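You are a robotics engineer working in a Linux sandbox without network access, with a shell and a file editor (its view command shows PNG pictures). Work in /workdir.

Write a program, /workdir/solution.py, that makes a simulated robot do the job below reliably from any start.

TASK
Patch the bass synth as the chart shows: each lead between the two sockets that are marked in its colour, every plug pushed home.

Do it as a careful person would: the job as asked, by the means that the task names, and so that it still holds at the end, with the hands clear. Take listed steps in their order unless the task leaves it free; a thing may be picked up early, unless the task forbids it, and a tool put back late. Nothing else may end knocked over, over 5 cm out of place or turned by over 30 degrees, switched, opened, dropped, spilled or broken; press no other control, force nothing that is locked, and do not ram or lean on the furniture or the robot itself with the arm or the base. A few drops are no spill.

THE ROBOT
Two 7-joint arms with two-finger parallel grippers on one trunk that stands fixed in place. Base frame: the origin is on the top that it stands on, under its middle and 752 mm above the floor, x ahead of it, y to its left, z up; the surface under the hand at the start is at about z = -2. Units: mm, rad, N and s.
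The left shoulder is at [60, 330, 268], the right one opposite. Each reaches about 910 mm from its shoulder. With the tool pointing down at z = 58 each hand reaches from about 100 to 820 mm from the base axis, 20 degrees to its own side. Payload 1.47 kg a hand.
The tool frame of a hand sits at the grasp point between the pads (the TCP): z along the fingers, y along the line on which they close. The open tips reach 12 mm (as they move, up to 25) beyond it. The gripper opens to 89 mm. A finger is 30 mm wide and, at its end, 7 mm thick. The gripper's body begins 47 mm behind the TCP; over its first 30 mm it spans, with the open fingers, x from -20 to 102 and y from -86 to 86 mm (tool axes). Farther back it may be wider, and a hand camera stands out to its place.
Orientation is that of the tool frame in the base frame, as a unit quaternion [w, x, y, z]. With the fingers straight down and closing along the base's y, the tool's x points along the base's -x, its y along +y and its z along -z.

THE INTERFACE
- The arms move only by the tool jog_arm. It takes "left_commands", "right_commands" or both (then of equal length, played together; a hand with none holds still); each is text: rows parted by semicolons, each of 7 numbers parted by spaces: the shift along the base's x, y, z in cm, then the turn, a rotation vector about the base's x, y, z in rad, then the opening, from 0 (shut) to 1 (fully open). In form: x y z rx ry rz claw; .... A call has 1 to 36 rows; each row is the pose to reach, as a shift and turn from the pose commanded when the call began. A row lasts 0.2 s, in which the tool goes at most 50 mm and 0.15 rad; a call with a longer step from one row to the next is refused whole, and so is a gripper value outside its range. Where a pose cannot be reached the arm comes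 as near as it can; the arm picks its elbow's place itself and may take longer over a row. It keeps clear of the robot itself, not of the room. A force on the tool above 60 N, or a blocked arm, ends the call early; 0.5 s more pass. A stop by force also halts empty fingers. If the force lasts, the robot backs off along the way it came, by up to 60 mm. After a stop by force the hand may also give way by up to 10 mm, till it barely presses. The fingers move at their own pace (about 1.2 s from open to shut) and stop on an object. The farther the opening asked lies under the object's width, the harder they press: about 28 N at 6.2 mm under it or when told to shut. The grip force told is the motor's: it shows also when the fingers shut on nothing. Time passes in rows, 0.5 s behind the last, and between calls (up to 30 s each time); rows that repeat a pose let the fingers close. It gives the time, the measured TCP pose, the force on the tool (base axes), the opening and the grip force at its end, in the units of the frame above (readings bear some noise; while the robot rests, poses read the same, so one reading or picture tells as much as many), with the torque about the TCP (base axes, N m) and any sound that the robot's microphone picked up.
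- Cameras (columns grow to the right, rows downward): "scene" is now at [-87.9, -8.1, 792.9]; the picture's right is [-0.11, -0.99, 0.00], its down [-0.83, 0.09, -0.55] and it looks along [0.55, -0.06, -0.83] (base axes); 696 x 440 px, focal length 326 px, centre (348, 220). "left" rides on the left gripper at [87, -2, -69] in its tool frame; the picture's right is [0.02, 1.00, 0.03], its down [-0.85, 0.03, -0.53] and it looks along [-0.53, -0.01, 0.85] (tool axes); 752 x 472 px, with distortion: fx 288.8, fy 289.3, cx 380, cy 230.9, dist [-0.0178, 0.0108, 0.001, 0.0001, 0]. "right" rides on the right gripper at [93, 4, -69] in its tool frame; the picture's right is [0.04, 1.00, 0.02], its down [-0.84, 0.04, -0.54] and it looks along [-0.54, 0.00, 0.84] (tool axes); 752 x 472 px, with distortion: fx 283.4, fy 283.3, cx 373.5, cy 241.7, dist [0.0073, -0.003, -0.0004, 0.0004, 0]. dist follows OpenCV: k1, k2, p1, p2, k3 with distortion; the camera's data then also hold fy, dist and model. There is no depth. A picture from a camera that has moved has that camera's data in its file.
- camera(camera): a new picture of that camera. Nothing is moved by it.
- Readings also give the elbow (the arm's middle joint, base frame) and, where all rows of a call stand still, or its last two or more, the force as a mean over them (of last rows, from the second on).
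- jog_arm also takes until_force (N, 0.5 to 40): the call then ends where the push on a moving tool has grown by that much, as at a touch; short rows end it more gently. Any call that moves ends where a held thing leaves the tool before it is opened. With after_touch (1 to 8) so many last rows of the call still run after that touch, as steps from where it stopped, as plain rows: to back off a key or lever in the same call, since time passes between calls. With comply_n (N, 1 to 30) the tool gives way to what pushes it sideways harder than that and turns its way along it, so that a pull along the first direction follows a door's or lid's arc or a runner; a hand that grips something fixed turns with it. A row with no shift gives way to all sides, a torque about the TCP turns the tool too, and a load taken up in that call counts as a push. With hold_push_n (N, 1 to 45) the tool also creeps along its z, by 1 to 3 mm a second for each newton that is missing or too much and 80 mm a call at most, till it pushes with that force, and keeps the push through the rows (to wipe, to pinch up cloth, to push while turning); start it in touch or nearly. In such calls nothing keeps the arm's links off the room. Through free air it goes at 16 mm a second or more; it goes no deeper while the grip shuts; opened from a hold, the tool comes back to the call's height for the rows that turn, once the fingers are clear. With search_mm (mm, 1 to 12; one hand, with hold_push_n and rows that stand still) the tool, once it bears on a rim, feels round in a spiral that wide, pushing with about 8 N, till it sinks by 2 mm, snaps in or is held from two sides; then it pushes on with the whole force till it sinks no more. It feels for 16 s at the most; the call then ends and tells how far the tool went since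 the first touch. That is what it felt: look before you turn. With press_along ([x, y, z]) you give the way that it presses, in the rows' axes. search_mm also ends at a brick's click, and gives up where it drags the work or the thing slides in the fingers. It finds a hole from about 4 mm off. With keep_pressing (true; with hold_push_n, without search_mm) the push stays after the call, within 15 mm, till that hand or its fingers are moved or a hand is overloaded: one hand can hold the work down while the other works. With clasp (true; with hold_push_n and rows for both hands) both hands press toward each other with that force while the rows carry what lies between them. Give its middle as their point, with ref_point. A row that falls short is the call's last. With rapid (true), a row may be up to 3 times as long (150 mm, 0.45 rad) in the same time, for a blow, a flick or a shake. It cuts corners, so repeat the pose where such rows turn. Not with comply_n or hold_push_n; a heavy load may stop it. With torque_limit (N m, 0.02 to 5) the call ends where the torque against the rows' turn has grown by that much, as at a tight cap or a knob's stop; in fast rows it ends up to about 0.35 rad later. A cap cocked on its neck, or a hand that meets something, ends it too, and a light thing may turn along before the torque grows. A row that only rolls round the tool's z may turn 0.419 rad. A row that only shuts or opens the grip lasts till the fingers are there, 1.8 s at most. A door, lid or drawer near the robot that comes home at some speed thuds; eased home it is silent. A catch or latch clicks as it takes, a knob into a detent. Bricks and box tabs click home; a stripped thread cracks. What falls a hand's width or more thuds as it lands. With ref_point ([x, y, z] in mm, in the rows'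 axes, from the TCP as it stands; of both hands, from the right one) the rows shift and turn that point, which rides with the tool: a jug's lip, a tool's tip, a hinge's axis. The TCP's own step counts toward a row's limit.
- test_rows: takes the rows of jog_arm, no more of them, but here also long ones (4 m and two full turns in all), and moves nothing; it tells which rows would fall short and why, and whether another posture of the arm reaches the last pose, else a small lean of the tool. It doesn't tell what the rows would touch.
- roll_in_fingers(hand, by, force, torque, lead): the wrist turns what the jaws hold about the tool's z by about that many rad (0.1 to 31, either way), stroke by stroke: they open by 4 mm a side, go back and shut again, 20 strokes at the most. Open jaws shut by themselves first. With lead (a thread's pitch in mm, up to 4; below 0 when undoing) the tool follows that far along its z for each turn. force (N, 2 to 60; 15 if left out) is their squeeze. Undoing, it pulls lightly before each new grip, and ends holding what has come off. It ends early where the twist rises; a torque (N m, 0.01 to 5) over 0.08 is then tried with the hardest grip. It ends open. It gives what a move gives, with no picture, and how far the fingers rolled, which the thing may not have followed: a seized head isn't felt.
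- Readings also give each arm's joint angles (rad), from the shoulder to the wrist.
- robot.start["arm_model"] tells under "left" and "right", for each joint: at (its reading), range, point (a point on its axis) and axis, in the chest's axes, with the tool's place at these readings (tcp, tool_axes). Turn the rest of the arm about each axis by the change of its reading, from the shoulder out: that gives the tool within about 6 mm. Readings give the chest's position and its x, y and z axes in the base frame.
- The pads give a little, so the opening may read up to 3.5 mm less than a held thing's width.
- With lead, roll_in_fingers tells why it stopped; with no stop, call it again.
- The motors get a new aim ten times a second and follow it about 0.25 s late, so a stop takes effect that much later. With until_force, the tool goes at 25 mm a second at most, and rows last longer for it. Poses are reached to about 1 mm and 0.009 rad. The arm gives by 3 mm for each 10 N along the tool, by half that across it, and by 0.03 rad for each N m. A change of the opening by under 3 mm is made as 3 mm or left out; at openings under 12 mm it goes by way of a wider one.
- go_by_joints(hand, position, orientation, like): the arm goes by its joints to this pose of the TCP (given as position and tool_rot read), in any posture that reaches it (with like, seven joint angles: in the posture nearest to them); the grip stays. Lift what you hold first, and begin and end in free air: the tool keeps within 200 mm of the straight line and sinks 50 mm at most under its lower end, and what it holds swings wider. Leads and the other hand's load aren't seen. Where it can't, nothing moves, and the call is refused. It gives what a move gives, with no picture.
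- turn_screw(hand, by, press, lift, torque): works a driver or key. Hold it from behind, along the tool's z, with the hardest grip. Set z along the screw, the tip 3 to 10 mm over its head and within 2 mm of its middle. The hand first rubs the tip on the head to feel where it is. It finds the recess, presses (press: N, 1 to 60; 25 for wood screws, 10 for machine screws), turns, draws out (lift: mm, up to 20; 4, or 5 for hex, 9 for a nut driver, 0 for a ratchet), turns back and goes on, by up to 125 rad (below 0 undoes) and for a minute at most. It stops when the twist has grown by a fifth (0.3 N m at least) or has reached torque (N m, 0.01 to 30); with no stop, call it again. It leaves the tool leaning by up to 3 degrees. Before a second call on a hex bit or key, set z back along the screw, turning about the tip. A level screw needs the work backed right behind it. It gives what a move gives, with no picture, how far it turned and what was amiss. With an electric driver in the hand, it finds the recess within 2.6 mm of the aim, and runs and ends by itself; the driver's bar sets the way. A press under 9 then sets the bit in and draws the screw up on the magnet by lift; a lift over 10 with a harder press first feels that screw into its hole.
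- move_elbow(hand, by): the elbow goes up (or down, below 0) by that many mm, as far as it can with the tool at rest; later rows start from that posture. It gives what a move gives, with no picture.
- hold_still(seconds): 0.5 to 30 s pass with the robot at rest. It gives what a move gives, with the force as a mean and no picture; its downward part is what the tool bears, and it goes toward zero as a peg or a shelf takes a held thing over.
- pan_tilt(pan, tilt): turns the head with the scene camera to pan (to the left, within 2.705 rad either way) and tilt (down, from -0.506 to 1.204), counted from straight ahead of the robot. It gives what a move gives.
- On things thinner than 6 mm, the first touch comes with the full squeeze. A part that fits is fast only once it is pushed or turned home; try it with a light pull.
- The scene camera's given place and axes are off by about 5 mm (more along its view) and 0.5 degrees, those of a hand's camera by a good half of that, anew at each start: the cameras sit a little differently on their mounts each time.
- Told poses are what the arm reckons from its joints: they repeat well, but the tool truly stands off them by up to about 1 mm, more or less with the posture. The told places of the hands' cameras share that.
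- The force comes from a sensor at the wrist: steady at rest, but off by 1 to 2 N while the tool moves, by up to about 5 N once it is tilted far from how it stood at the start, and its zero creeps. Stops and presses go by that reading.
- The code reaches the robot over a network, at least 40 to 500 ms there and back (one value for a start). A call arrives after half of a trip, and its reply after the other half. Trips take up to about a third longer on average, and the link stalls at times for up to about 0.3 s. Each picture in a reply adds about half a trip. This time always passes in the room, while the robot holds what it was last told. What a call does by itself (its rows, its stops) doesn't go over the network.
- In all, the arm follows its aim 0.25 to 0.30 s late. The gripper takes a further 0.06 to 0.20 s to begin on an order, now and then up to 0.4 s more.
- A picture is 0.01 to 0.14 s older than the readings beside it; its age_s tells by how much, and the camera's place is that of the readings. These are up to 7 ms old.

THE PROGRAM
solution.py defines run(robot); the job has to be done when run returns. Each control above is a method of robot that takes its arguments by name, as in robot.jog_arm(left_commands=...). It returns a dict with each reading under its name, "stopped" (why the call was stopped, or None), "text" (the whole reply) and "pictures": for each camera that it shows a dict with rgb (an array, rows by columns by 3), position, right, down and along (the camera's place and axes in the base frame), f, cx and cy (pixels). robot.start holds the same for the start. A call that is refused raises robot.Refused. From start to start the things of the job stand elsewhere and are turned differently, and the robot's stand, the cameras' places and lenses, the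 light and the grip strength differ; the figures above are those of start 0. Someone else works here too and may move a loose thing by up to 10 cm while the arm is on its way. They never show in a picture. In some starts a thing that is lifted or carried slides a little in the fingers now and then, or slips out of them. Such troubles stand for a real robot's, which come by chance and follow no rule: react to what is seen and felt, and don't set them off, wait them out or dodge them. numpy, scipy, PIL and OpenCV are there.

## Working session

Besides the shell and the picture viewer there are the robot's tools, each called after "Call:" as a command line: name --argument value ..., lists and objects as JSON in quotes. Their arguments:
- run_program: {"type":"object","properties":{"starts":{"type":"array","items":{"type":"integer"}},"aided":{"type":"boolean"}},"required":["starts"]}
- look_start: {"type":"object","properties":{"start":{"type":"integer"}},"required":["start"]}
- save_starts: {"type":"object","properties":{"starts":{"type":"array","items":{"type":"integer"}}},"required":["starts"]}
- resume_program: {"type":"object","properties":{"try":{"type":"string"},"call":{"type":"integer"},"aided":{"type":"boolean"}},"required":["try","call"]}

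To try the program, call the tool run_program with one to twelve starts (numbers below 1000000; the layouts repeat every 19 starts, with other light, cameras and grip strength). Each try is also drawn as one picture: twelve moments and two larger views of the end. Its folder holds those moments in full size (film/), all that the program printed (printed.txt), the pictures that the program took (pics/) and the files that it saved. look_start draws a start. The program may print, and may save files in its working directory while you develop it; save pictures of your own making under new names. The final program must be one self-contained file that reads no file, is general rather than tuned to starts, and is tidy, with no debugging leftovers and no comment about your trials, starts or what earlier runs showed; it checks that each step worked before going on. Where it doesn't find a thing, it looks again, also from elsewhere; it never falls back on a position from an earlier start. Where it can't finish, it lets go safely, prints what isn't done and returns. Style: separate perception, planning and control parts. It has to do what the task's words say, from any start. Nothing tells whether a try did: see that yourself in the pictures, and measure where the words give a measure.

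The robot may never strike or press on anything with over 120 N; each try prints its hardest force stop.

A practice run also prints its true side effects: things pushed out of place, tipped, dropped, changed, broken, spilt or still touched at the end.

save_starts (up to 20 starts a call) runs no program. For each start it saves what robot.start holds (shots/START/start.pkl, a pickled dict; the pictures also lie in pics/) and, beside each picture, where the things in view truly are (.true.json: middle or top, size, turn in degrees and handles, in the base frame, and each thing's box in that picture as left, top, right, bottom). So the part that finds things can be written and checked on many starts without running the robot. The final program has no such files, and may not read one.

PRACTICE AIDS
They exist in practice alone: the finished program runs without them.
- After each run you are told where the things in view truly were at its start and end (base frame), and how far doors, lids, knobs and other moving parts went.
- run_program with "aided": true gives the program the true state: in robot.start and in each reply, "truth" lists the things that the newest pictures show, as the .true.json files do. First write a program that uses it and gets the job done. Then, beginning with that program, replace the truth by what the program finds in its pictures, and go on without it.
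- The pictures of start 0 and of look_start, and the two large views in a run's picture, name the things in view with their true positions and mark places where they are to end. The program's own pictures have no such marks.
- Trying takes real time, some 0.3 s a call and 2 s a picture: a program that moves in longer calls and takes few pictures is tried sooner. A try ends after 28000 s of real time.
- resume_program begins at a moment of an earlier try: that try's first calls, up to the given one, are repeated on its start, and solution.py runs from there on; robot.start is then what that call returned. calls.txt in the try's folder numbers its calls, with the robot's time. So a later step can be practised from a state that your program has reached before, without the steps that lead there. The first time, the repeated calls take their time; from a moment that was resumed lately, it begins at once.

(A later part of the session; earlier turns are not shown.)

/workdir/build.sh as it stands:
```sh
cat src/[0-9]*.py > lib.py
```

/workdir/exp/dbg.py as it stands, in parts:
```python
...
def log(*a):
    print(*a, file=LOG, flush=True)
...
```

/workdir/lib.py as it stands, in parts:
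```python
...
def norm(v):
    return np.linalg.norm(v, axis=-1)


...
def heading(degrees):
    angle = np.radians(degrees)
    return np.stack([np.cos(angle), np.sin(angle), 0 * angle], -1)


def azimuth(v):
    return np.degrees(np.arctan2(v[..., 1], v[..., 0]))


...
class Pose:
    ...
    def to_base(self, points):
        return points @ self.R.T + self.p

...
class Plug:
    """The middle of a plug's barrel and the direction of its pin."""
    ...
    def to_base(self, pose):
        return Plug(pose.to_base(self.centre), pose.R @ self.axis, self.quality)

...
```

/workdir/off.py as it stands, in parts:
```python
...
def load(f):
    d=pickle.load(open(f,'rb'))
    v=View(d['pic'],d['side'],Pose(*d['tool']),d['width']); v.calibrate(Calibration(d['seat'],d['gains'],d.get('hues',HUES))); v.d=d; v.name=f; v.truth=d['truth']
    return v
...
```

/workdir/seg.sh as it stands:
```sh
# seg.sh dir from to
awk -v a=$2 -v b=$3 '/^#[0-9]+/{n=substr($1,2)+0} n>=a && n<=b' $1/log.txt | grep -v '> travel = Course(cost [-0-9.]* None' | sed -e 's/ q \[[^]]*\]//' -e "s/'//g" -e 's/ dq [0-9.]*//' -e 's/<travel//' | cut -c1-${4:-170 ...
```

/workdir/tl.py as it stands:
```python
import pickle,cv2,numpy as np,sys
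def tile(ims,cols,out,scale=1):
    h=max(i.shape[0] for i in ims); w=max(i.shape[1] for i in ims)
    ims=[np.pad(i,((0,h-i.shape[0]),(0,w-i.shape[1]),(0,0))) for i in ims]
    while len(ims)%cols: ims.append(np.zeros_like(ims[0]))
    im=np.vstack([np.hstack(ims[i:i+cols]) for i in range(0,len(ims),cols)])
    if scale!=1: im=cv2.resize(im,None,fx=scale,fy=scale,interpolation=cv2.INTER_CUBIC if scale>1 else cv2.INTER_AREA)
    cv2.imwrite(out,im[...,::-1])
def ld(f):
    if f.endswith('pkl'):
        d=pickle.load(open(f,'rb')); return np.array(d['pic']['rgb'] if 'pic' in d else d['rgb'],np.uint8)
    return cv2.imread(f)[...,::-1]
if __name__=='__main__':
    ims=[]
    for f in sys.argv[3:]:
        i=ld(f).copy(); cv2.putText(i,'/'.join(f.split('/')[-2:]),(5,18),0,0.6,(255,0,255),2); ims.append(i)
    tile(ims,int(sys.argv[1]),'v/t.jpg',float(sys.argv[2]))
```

View /workdir/v/t.jpg

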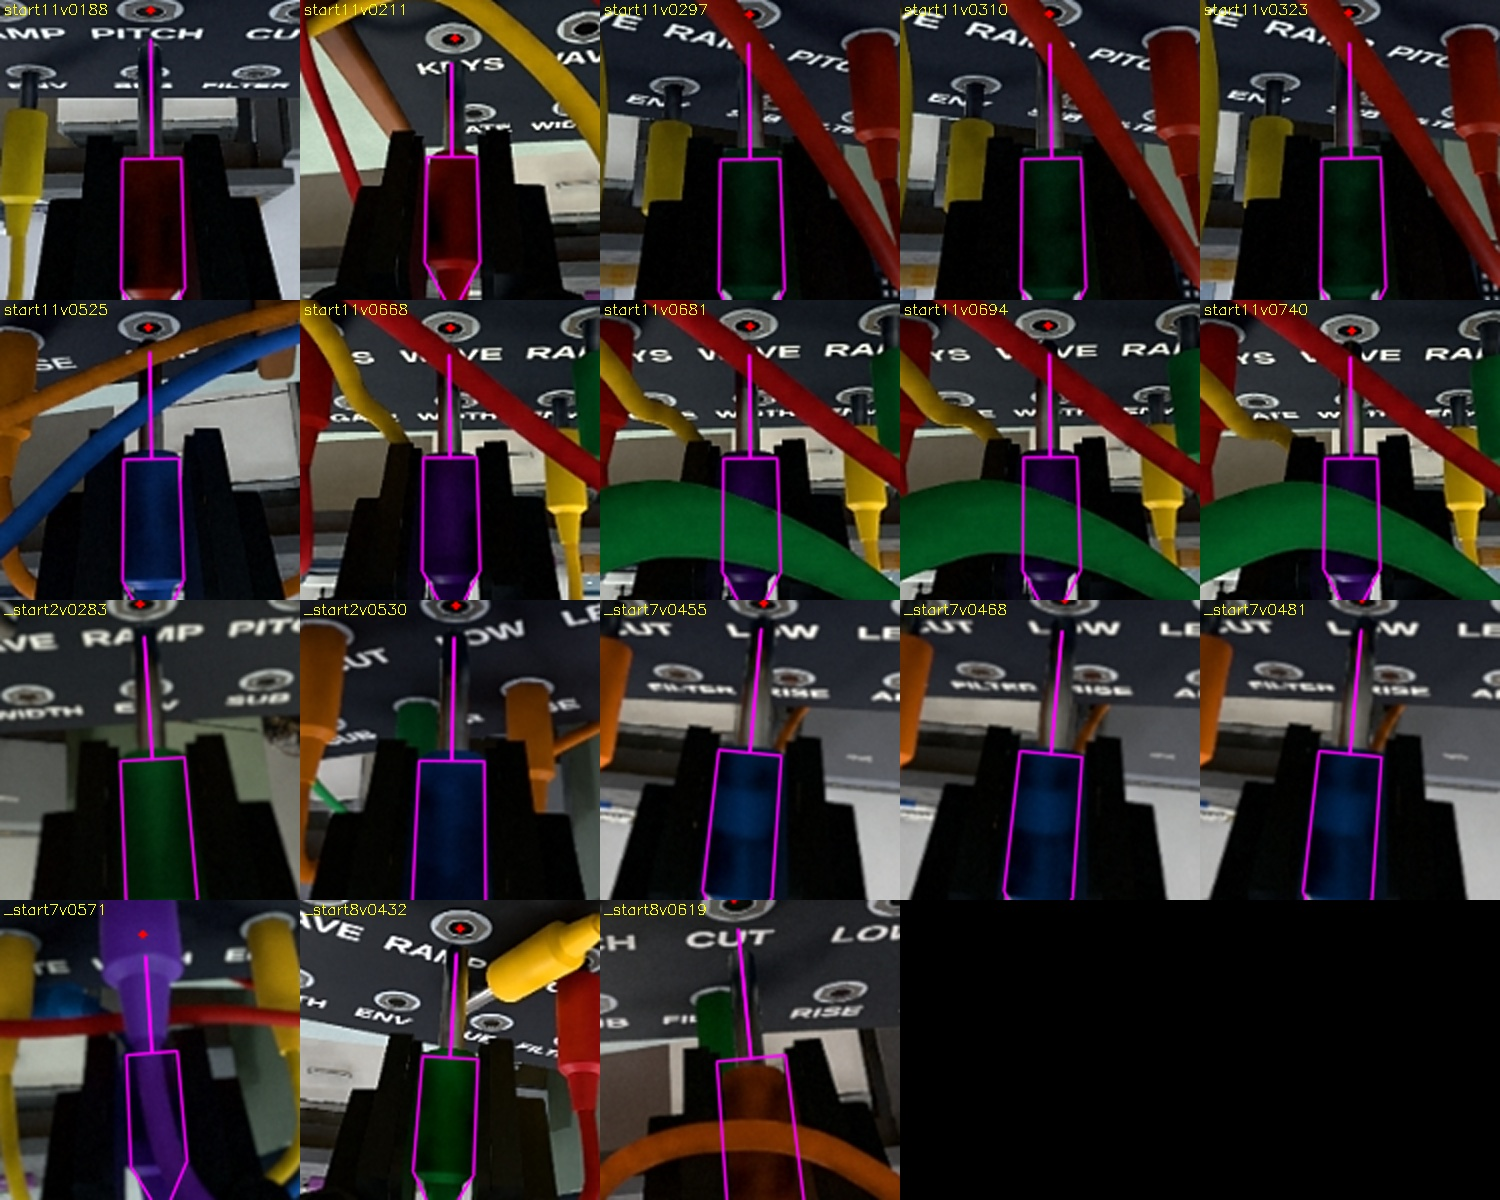

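```bash
cd /workdir && sh seg.sh runs/015_start8 156 184 130 | grep -v 'travel =\|shifted'; sh seg.sh runs/015_start2 161 179 130 | grep -v 'pic\|shifted'; python3 tl.py 2 1 $(ls runs/015_start8/v01[678]*_push_home.pkl | head -2)
```

```text
#156 359.4 l stand<plug_in [447.9, 154.0, 124.6] F [-0.3, 0.0, 0.2] w 13.3  {until_force: 4} 
   pic v0157_stand 359.4
#158 362.5 l stand<plug_in [448.6, 154.4, 114.4] F [1.5, -0.2, 0.3] w 13.3  {until_force: 3} [stopped in row 10 (left hand): FORCE
#159 381.7 l stand<plug_in [448.4, 155.4, 98.6] F [2.2, 0.6, 2.5] w 13.3  {hold_push_n: 10, search_mm: 5} [the left tool went sinc
#160 383.1 l grip<let_go<stand [447.4, 154.8, 98.1] F [-0.3, -0.1, 2.6] w 21.3   
#161 390.1 l back_out<plug_in [360.8, 172.1, 221.6] F [0.0, 0.1, 0.5] w 21.3  {until_force: 4} 
#162 392.4 l swing<park [319.9, 480.8, 340.3] F [-0.1, 0.0, 0.4] w 21.3  
#163 398.4 r glide<stand [426.2, 41.5, 223.7] F [0.5, 0.5, -0.2] w 13.3   
   pic v0164_stand 398.4
   > locate = [Synth([487.9 148.4  58.9] -8.1) 0.90]
#165 403.6 r stand<plug_in [423.3, 41.0, 125.6] F [-0.1, 0.7, 0.0] w 13.3  {until_force: 4} 
   pic v0166_stand 403.6
#167 406.6 r stand<plug_in [424.2, 41.1, 115.7] F [2.1, 1.1, 0.5] w 13.3  {until_force: 3} [stopped in row 9 (right hand): FORCE]
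#168 412.1 r stand<plug_in [424.4, 41.8, 88.3] F [1.4, 1.0, 0.9] w 13.3  {hold_push_n: 10, search_mm: 5} [the right tool went sinc
#169 413.3 r grip<let_go<stand [424.2, 41.8, 88.4] F [0.0, 0.4, 0.5] w 21.3   
#170 415.1 r push_home<plug_in [434.7, 40.2, 104.2] F [0.1, 0.6, 0.5] w 21.3   
   pic v0171_push_home 415.1
   > gap_under  [0 0] = 1.01
#172 416.9 r push_home<plug_in [434.9, 39.5, 92.3] F [0.1, 0.5, 0.1] w 21.3   
#173 418.5 r grip<close_on<push_home [434.7, 39.7, 92.6] F [0.2, 0.5, 0.4] w 13.3   
#174 419.7 r push_home<plug_in [434.7, 40.0, 92.0] F [-2.3, -2.9, 9.6] w 13.3   
#175 421.0 r push_home<plug_in [434.6, 40.2, 92.0] F [-2.7, -3.7, 15.6] w 13.3   
#176 422.1 r push_home<plug_in [434.5, 40.2, 91.9] F [-3.2, -4.5, 22.7] w 13.3   
#177 423.3 r push_home<plug_in [434.5, 40.2, 91.9] F [-2.8, -4.6, 27.9] w 13.3   
#178 424.5 r push_home<plug_in [434.5, 40.2, 91.8] F [-4.4, -5.7, 33.3] w 13.3   
#179 425.7 r push_home<plug_in [434.5, 40.0, 91.7] F [-2.6, -3.3, 36.7] w 13.3   
#180 426.9 r push_home<plug_in [434.4, 40.0, 91.6] F [-2.9, -4.6, 42.2] w 13.3   
#181 428.1 r push_home<plug_in [434.3, 40.0, 91.5] F [-3.0, -4.6, 47.1] w 13.3   
#182 429.2 r push_home<plug_in [434.1, 40.0, 91.5] F [-2.9, -4.2, 51.7] w 13.3   
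#183 431.0 r push_home<plug_in [434.1, 39.9, 91.5] F [-0.6, 0.0, 2.8] w 13.3   
#184 432.2 r grip<let_go<push_home [434.2, 39.6, 91.1] F [0.2, 0.9, -0.1] w 21.3   
   pic v0185_push_home 432.2
   > gap_under  [0 0] = 0.51
#161 331.1 l stand<plug_in [563.5, 145.4, 110.0] F [1.0, -0.4, -0.5] w 13.3  {until_force: 3} [stopped in row 9 (left hand): FORCE
#162 334.2 l stand<plug_in [564.0, 145.4, 93.4] F [2.4, -0.6, -2.3] w 13.3  {hold_push_n: 10, search_mm: 5} [the left tool went si
#163 335.2 l grip<let_go<stand [563.8, 145.1, 94.3] F [0.7, -0.5, -0.5] w 22.0   
#164 342.1 l back_out<plug_in [476.4, 111.3, 215.0] F [0.9, -0.4, -0.5] w 22.0  {until_force: 4} 
#165 344.2 l swing<park [319.6, 480.0, 340.2] F [0.3, -0.3, -0.6] w 22.0  
#166 348.9 r glide<set_down [622.9, -89.9, 217.1] F [-0.1, 0.3, -0.5] w 12.9   
#167 357.2 r set_down<plug_in [622.1, -90.6, 24.0] F [-0.3, -0.1, 0.7] w 12.9  {until_force: 3} 
#168 358.4 r grip<let_go<set_down [622.1, -90.7, 23.9] F [0.2, 0.0, -0.1] w 20.6   
#169 366.7 r set_down<plug_in [621.9, -90.5, 216.3] F [0.0, 0.3, -0.3] w 20.6  {until_force: 4} 
#170 368.5 r grip<reach_round<pull_out [621.9, -90.6, 216.1] F [-0.1, 0.1, -0.4] w 88.9   
#171 373.9 r swing<reach_round [493.0, 95.6, 203.9] F [0.1, -0.3, -0.5] w 88.9  
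   > travel = Course(cost 0.0 212.89 z [ 0.4  0.3 -0.8])
   > locate = [Synth([600.6 164.8  54.2] 32.8) 0.84]
   > gap_under  [0 3] = 10.71
#173 375.9 r grip<reach_round<pull_out [492.7, 95.8, 203.9] F [-0.1, -0.1, -0.3] w 22.8   
#174 381.7 r reach_round<pull_out [550.5, 132.1, 93.5] F [-0.1, -0.2, 0.0] w 22.8  {until_force: 5} 
#175 383.7 r reach_round<pull_out [566.2, 142.3, 93.9] F [-0.1, 0.0, 0.0] w 22.8  {until_force: 6} 
#176 384.9 r grip<close_on<pull_out [566.2, 142.3, 93.9] F [-0.1, 0.0, 0.1] w 12.9   
#177 386.1 r pull_out [566.2, 142.3, 93.9] F [-0.1, 0.0, 0.0] w 12.9  {until_force: 6} [stopped in row 3 (right hand): FORCE]
#178 387.8 r grip<let_go<pull_out [566.2, 142.3, 93.9] F [-0.1, 0.0, 0.0] w 20.6   
   !! next_step the red plug sticks in its socket
```

View /workdir/v/t.jpg

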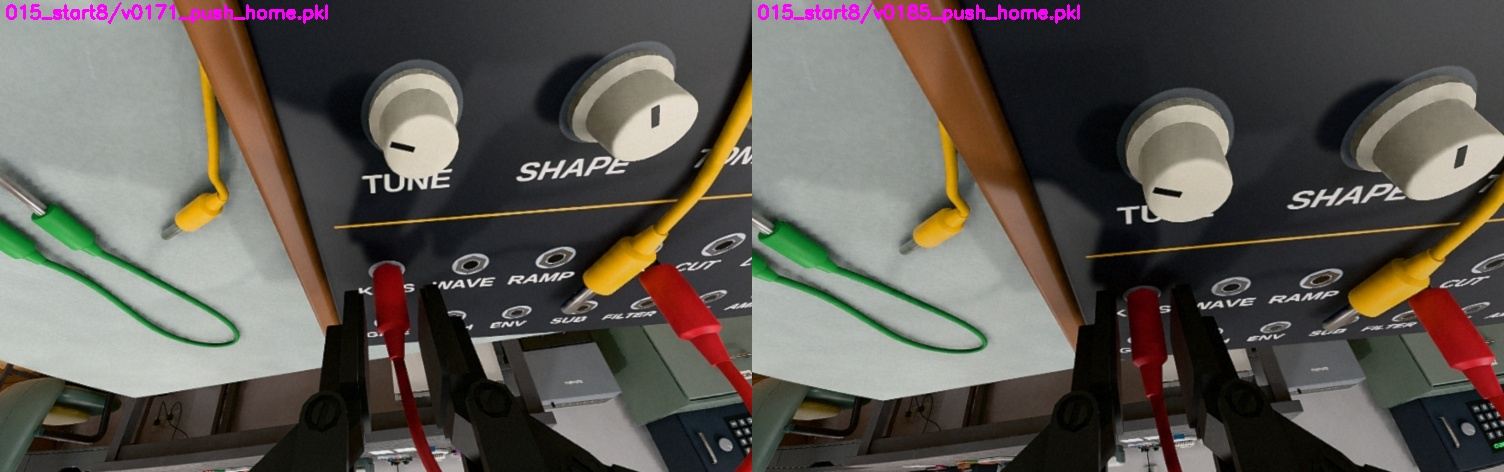

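```bash
cd /workdir && grep -l "held thing left" runs/*/log.txt runs/*/printed.txt 2>/dev/null; grep -h "held thing left" runs/015*/log.txt | cut -c1-110; tail -12 runs/015_start5/printed.txt | cut -c1-300; head -5 runs/015_start5/calls.txt | cut -c1-200; nproc; free -g | head -2; ls runs | tr '\n' ' ' | cut -c1-600
```

```text
runs/015_start2/log.txt
runs/015_start7/log.txt
#64 126.8 l swing<travel<park [593.8, 207.6, 213.0] F [5.3, 7.7, 7.7] w 21.3 q [ 0.4  0.1 -0.   2.1 -0.7  0.8 
#274 557.5 l swing<travel<park [521.4, 144.6, 286.3] F [2.2, 8.8, 8.3] w 14.0 q [ 0.   0.1  0.1  1.8  0.5  1.4
green lead: no green plug hangs under the hand
green NOT DONE 317 631.7
orange lead: the orange plug is not where it was seen
orange done 454 896.5
blue lead: no blue plug hangs under the hand
blue lead: the fingers did not close on the blue plug alone
blue lead: no blue plug hangs under the hand
blue lead: no blue plug hangs under the hand
blue lead: no blue plug hangs under the hand
blue NOT DONE 544 1059.2
purple done 633 1245.6
real 3149 s, cpu 62 s
1 2.0 s go_by_joints
2 4.5 s go_by_joints
3 4.7 s camera
4 6.5 s go_by_joints
5 6.7 s camera
2
               total        used        free      shared  buff/cache   available
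Mem:               3           0           3           0           0           3
002_start7 003_start0 004_start0 005_start0 006_start0 007_start0 008_start0 009_start0 009_start19 010_start0 011_start1 011_start13 011_start14 011_start3 011_start5 011_start7 012_start0 012_start1 012_start10 012_start11 012_start2 012_start3 012_start4 012_start6 012_start8 012_start9 013_start0 013_start5 014_start0 014_start5 015_start0 015_start11 015_start2 015_start5 015_start7 015_start8 
```

```bash
cd /workdir && sed -n '/^class PanelPrint/,$p' src/11_panel.py; grep -n "^def \|^class " src/11_panel.py src/12_chart.py; sed -n '/^def lead_points/,/^def \|^class /p' src/11_panel.py | head -20
```

```text
class PanelPrint:
    """The look of the panel's rings and lettering, by which the synth is found again after it has moved."""

    STEP = 2.0
    PLACES = np.stack(np.meshgrid(np.arange(-88, 63, STEP), np.arange(-142, 143, STEP), indexing="ij"), -1)

    def __init__(self, views, synth):
        points = synth.point(self.PLACES)
        shots = np.array([self._lettering(view, points, 1.0) for view in views])
        shots[:, 0] /= np.maximum(np.percentile(shots[:, 0] * shots[:, 1], 97, axis=(1, 2), keepdims=True), 20)
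        self.look = np.ma.median(np.ma.masked_where(shots[:, 1] < 0.5, shots[:, 0]), 0).filled(0).astype(np.float32)

    @staticmethod
    def _layers(view, blur):
        plain = cv2.erode(view.open * (view.chroma < 45), np.ones((5, 5), np.uint8))
        bright = cv2.morphologyEx(view.white, cv2.MORPH_TOPHAT, np.ones((45, 45), np.uint8))
        return cv2.GaussianBlur(bright, (0, 0), blur), plain

    def _lettering(self, view, points, blur):
        return [view.sample(layer, points) for layer in self._layers(view, blur)]

    def locate(self, views, synth):
        """The synth as it stands now and how well its print matches there, from 0 to 1."""
        near, match = self._refine(views, synth)
        if match < 0.8:
            far, far_match = self._refine(views, self._search(views, synth))
            if far_match > max(match + 0.1, 0.72):
                return far, far_match
        return near, match

    def _refine(self, views, synth):
        places, look = self.PLACES.reshape(-1, 2)[::3], cv2.GaussianBlur(self.look, (0, 0), 0.6).ravel()[::3]
        parts = []
        for view in views:
            bright, plain = self._layers(view, 1.2)
            points = synth.point(places)
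            shown = (view.sample(plain, points) > 0.5) & (unit(view.camera.p - points)[:, 2] > 0.36)
            if shown.sum() > 150:
                parts.append((view, bright, places[shown], unit(look[shown] - look[shown].mean())))
        if not parts:
            return synth, 0.0

        def placed(x):
            return Synth(np.r_[x[:2], synth.origin[2]], x[2], synth.scale)

        def score(placings):
            matches = []
            for view, bright, shown, wanted in parts:
                seen = view.sample(bright, np.array([placed(x).point(shown) for x in placings]))
                matches.append(unit(seen - seen.mean(1, keepdims=True)) @ wanted)
            return np.average(matches, 0, [len(part[2]) for part in parts])

        best, match = climb(score, np.r_[synth.origin[:2], synth.yaw], [1.2, 1.2, 0.5], 5)
        return placed(best), match

    def _search(self, views, synth):
        best, best_match = synth, 0.0
        look = cv2.GaussianBlur(self.look, (0, 0), 1.2)
        ticks = np.arange(-330, 331, self.STEP)
        places = np.stack(np.meshgrid(ticks, ticks, indexing="ij"), -1)
        layers = [np.multiply(*self._layers(view, 1.0)) for view in views]
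        for twist in range(-24, 25, 3):
            turned = Synth(synth.origin, synth.yaw + twist, synth.scale)
            seen = np.max([view.sample(layer, turned.point(places)) for view, layer in zip(views, layers)], 0)
            seen = cv2.GaussianBlur(seen, (0, 0), 1.2)
            seen += 6 * (np.indices(seen.shape).sum(0) % 2)
            _, match, _, (col, row) = cv2.minMaxLoc(cv2.matchTemplate(seen, look, cv2.TM_CCOEFF_NORMED))
            if match > best_match:
                origin = turned.point(places[row, col] - self.PLACES[0, 0])
                best, best_match = Synth(origin, turned.yaw, synth.scale), match
        return best
src/11_panel.py:3:def find_synth(view, z):
src/11_panel.py:41:def measure_rings(view, synth):
src/11_panel.py:63:def fit_survey(views, synth):
src/11_panel.py:92:def white_balance(views, synth):
src/11_panel.py:103:def lead_points(view, colour, synth):
src/11_panel.py:112:def lead_hues(views, synth):
src/11_panel.py:125:class PanelPrint:
src/12_chart.py:4:class Chart:
src/12_chart.py:21:def find_chart_dots(view):
src/12_chart.py:59:def read_patch(view, dots):
src/12_chart.py:74:def read_chart(views):
def lead_points(view, colour, synth):
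    """Points of the table beside the synth where something thin shows in a lead's colour."""
    points = level_grid(synth.point([-60, 0], -CASE_HEIGHT), 480, 2).reshape(-1, 3)
    v = synth.frame.to_local(points)[:, 0]
    points = points[(synth.outside(points) > 60) & (-200 < v) & (v < 80)]
    thin = cv2.morphologyEx(view.chroma, cv2.MORPH_TOPHAT, np.ones((21, 21), np.uint8)) > 50
    return points[view.sample(view.cover(colour) * view.open * thin * (view.saturation > 0.58), points) > 0.9]


def lead_hues(views, synth):
```

```bash
cd /workdir && cat > t8.py <<'E'
from off import *
import re
for d in sorted(glob.glob('runs/015_*')):
    L=open(d+'/log.txt').read().split('\n')
    for i,l in enumerate(L):
        if 'search_mm' in l:
            ok='did not find' not in L[i+2]
            f=re.search(r'pic (\S+)',L[i-2]).group(1)
            q=float(re.findall(r'[\d.]+',L[i-4])[-1]) if 'locate' in L[i-4] else -1
            if q<0.5: continue
            x=pickle.load(open(f'{d}/{f}.pkl','rb')); tool=Pose(*x['tool']); s=x['synth'][2]
            held=Plug(*x['held']); p=held.to_base(tool)
            T=[t for t in x['truth'] if 'plug' in t['name'] and norm(np.array(t['centre'])-p.centre)<40]
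            if not T: continue
            t=min(T,key=lambda t:norm(np.array(t['centre'])-p.centre))
            back=heading(azimuth(tool.R[:,0])); e=np.array(t['centre'])-(p.centre+9*s*p.axis)
            print(d[-7:],f[:5],'ok ' if ok else 'BAD','lean %.0f'%np.degrees(np.arctan2(held.axis[2],held.axis[0])),'err back/side/up',np.array([e@back,e@np.cross(Z,back),e[2]]),'tilt',t.get('tilt'))
print(t)
E
python3 t8.py
```

```text
_start0 v0072 ok  lean 58 err back/side/up [1.  0.1 0.9] tilt 1
_start0 v0081 ok  lean 60 err back/side/up [-0.2  0.3 -0.4] tilt 1
_start0 v0159 ok  lean 58 err back/side/up [1.1 0.6 0.4] tilt 1
_start0 v0168 ok  lean 60 err back/side/up [ 1.6 -0.   0.5] tilt 0
_start0 v0245 ok  lean 58 err back/side/up [ 2.   0.9 -0.1] tilt 2
start11 v0109 ok  lean 58 err back/side/up [2.9 0.5 0.3] tilt 3
start11 v0188 BAD lean 52 err back/side/up [-1.7  0.1  0.1] tilt 3
start11 v0201 ok  lean 52 err back/side/up [-0.6 -0.2  0.1] tilt 2
start11 v0211 BAD lean 60 err back/side/up [-0.1 -0.6 -0.4] tilt 1
start11 v0222 ok  lean 60 err back/side/up [ 0.4 -0.1 -0.9] tilt 1
start11 v0297 BAD lean 58 err back/side/up [ 2.9 -0.4 -0.6] tilt 3
start11 v0310 BAD lean 58 err back/side/up [3.6 0.7 0.2] tilt 5
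start11 v0323 BAD lean 58 err back/side/up [4.1 0.5 0.1] tilt 5
start11 v0368 ok  lean 58 err back/side/up [ 1.7  0.1 -0.6] tilt 1
start11 v0429 ok  lean 58 err back/side/up [0.4 0.3 0.1] tilt 0
start11 v0438 ok  lean 60 err back/side/up [ 1.1  0.1 -0.1] tilt 1
start11 v0516 ok  lean 58 err back/side/up [1.5 0.4 0.2] tilt 0
start11 v0525 BAD lean 60 err back/side/up [ 3.8  0.6 -0.7] tilt 7
start11 v0536 ok  lean 60 err back/side/up [30.6  1.2  4.6] tilt 39
_start2 v0059 ok  lean 58 err back/side/up [ 0.8  0.5 -0.4] tilt 1
_start2 v0160 ok  lean 58 err back/side/up [ 1.1  0.2 -0.9] tilt 1
_start2 v0283 BAD lean 58 err back/side/up [ 3.2 -0.3 -0.6] tilt 4
_start2 v0296 ok  lean 58 err back/side/up [15.8 -0.8  1. ] tilt 29
_start2 v0306 ok  lean 60 err back/side/up [-1.  -1.3 -0.4] tilt 1
_start2 v0438 ok  lean 55 err back/side/up [-0.4 -0.3 -0.3] tilt 0
_start2 v0448 ok  lean 60 err back/side/up [ 0.9  0.2 -0.5] tilt 1
_start2 v0530 BAD lean 58 err back/side/up [ 1.4 -0.4  0.3] tilt 2
_start2 v0543 ok  lean 58 err back/side/up [17.4  0.1  2.6] tilt 28
_start2 v0553 ok  lean 60 err back/side/up [ 1.3 -0.  -1.1] tilt 1
_start5 v0065 ok  lean 52 err back/side/up [-0.   0.5  0.3] tilt 1
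_start5 v0075 ok  lean 60 err back/side/up [ 1.8 -0.   0.3] tilt 1
_start5 v0156 ok  lean 58 err back/side/up [2.6 0.7 0.2] tilt 2
_start5 v0171 ok  lean 56 err back/side/up [10.4  0.4  1. ] tilt 154
_start5 v0399 ok  lean 58 err back/side/up [ 1.9 -0.5  0.7] tilt 2
_start5 v0408 ok  lean 60 err back/side/up [1.8 1.  0. ] tilt 4
_start7 v0061 ok  lean 58 err back/side/up [1.7 0.  0.2] tilt 0
_start7 v0071 ok  lean 60 err back/side/up [ 1.9  0.1 -0.8] tilt 3
_start7 v0149 ok  lean 58 err back/side/up [ 1.6  0.3 -0.1] tilt 0
_start7 v0340 ok  lean 58 err back/side/up [0.5 0.5 0.2] tilt 2
_start7 v0455 BAD lean 52 err back/side/up [ 4.1 -0.9  0.1] tilt 6
_start7 v0468 BAD lean 52 err back/side/up [ 5.5 -0.   0.3] tilt 7
_start7 v0481 BAD lean 52 err back/side/up [5.7 0.1 0. ] tilt 7
_start8 v0157 ok  lean 58 err back/side/up [ 2.5 -0.3 -0.3] tilt 1
_start8 v0166 ok  lean 60 err back/side/up [ 0.7 -0.3  1.7] tilt 1
_start8 v0432 BAD lean 58 err back/side/up [ 2.6 -0.   1.3] tilt 4
_start8 v0483 ok  lean 55 err back/side/up [2.  1.1 1.1] tilt 4
_start8 v0492 ok  lean 60 err back/side/up [1.9 0.3 0.4] tilt 1
_start8 v0619 BAD lean 58 err back/side/up [-9.9 -0.2  0.4] tilt 1
_start8 v0633 ok  lean 58 err back/side/up [-0.6  0.2  0.7] tilt 0
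{'name': 'orange jack plug', 'centre': [471.0, 179.0, 102.0], 'size': [13.0, 13.0, 67.0], 'yaw': -134.0, 'tilt': 0, 'foot_top_z': [68.0, 135.0]}
```

```bash
cd /workdir && rm -rf src_old2 && cp -r src src_old2 && cat ed.py build.sh && sed -n 1,20p src/12_chart.py && cat t4.py
```

```text
def sub(f,a,b,n=1):
    f='src/'+f; s=open(f).read(); assert a in s,(f,a); open(f,'w').write(s.replace(a,b,n))
def between(f,a,b,new):
    f='src/'+f; s=open(f).read(); i=s.index(a); j=s.index(b,i+1) if b else len(s); open(f,'w').write(s[:i]+new+s[j:])
cat src/[0-9]*.py > lib.py


@dataclass
class Chart:
    """The chart's board (x to its right, y up, z out of its face) and each colour's sockets."""
    frame: Pose
    pitch: float
    patch: dict

    @property
    def drawing(self):
        """Points all over the coloured part."""
        return self.frame.to_base(level_grid(0, 1, 0.1).reshape(-1, 3) * [3.7, 1.25, 0] * self.pitch)

    def distance(self, points):
        local = self.frame.to_local(points)
        beside = corner_distance(abs(local[..., 0]) - 4.5 * self.pitch, local[..., 1] - 4.7 * self.pitch)
        return corner_distance(beside, abs(local[..., 2] + 2) - 2)


from off import *
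W=worlds()
for k in map(int,sys.argv[1:]):
    w=W[k]; vs,_=run_views(glob.glob(f'runs/01[12]_start{k}')[-1],'*run')
    for c in HUES:
        arms=fake_arms(k,w); A=arms[0] if c in('blue','orange','purple') else arms[1]; B=A.planner.other_arm
        V=[v for v in vs if v.side==A.side]
        if not V: continue
        t=time.time()
        ps=PlugFinder(V,c,w).lying()[:2]
        def go(arm,cs,tether=None):
            best=sorted(cs,key=lambda c:c.cost+0.3*joint_distance(c.first,arm.q))[:8]
            for strict,c in itertools.product((1,0),best):
                st=arm.planner.route(arm.q,c.first,tether,strict)
                if st is not None:
                    s='%d/%.1f/d%.1f/%d%s'%(len(cs),c.cost,joint_distance(c.first,arm.q),len(st),'' if strict else 'L'); arm.q,arm.pose=c.last,c.poses[-1]; return c,s
            raise Setback(str(len(cs)))
        out=[]
        try:
            g,s=go(A,A.planner.grasps(ps,V,[])); h=g.detail.held; out+=['grasp',s,'lean %.0f'%np.degrees(np.arctan2(h.axis[2],h.axis[0]))]
            A.q,A.pose=g.first,g.poses[0]
            so=Lead.first_of(w.chart.patch[c],B); s2=[x for x in w.chart.patch[c] if x!=so][0]
            d,s=go(A,A.planner.dangles(h,A.pose,w.synth.upright(so,PASSING_GAP).centre)); out+=['dangle',s,d.poses[0].R[:,2]]
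            b,s=go(B,B.planner.at_socket(CATCH_SEAT,so,12,lambda p:[p.shifted(123*Z)])); B.q,B.pose=b.first,b.poses[0]; out+=['catch',s,'%.0f'%b.detail]
            d,s=go(A,A.planner.standbys(h,A.pose,so),(B.pose.p,290)); out+=['sb',s]
            P=fake_arms(k,w)[B.sign<0]; B.q,B.pose=P.q,P.pose
            b,s=go(A,A.planner.at_socket(h,s2,12,lambda p:[p.shifted(123*Z)]),(w.synth.upright(so,40).centre,290)); out+=['ins',s,'%.0f'%b.detail]
        except Setback as e: out+=['FAIL',e]
        print(k,c[0],*out,'%.0fs'%(time.time()-t))
```

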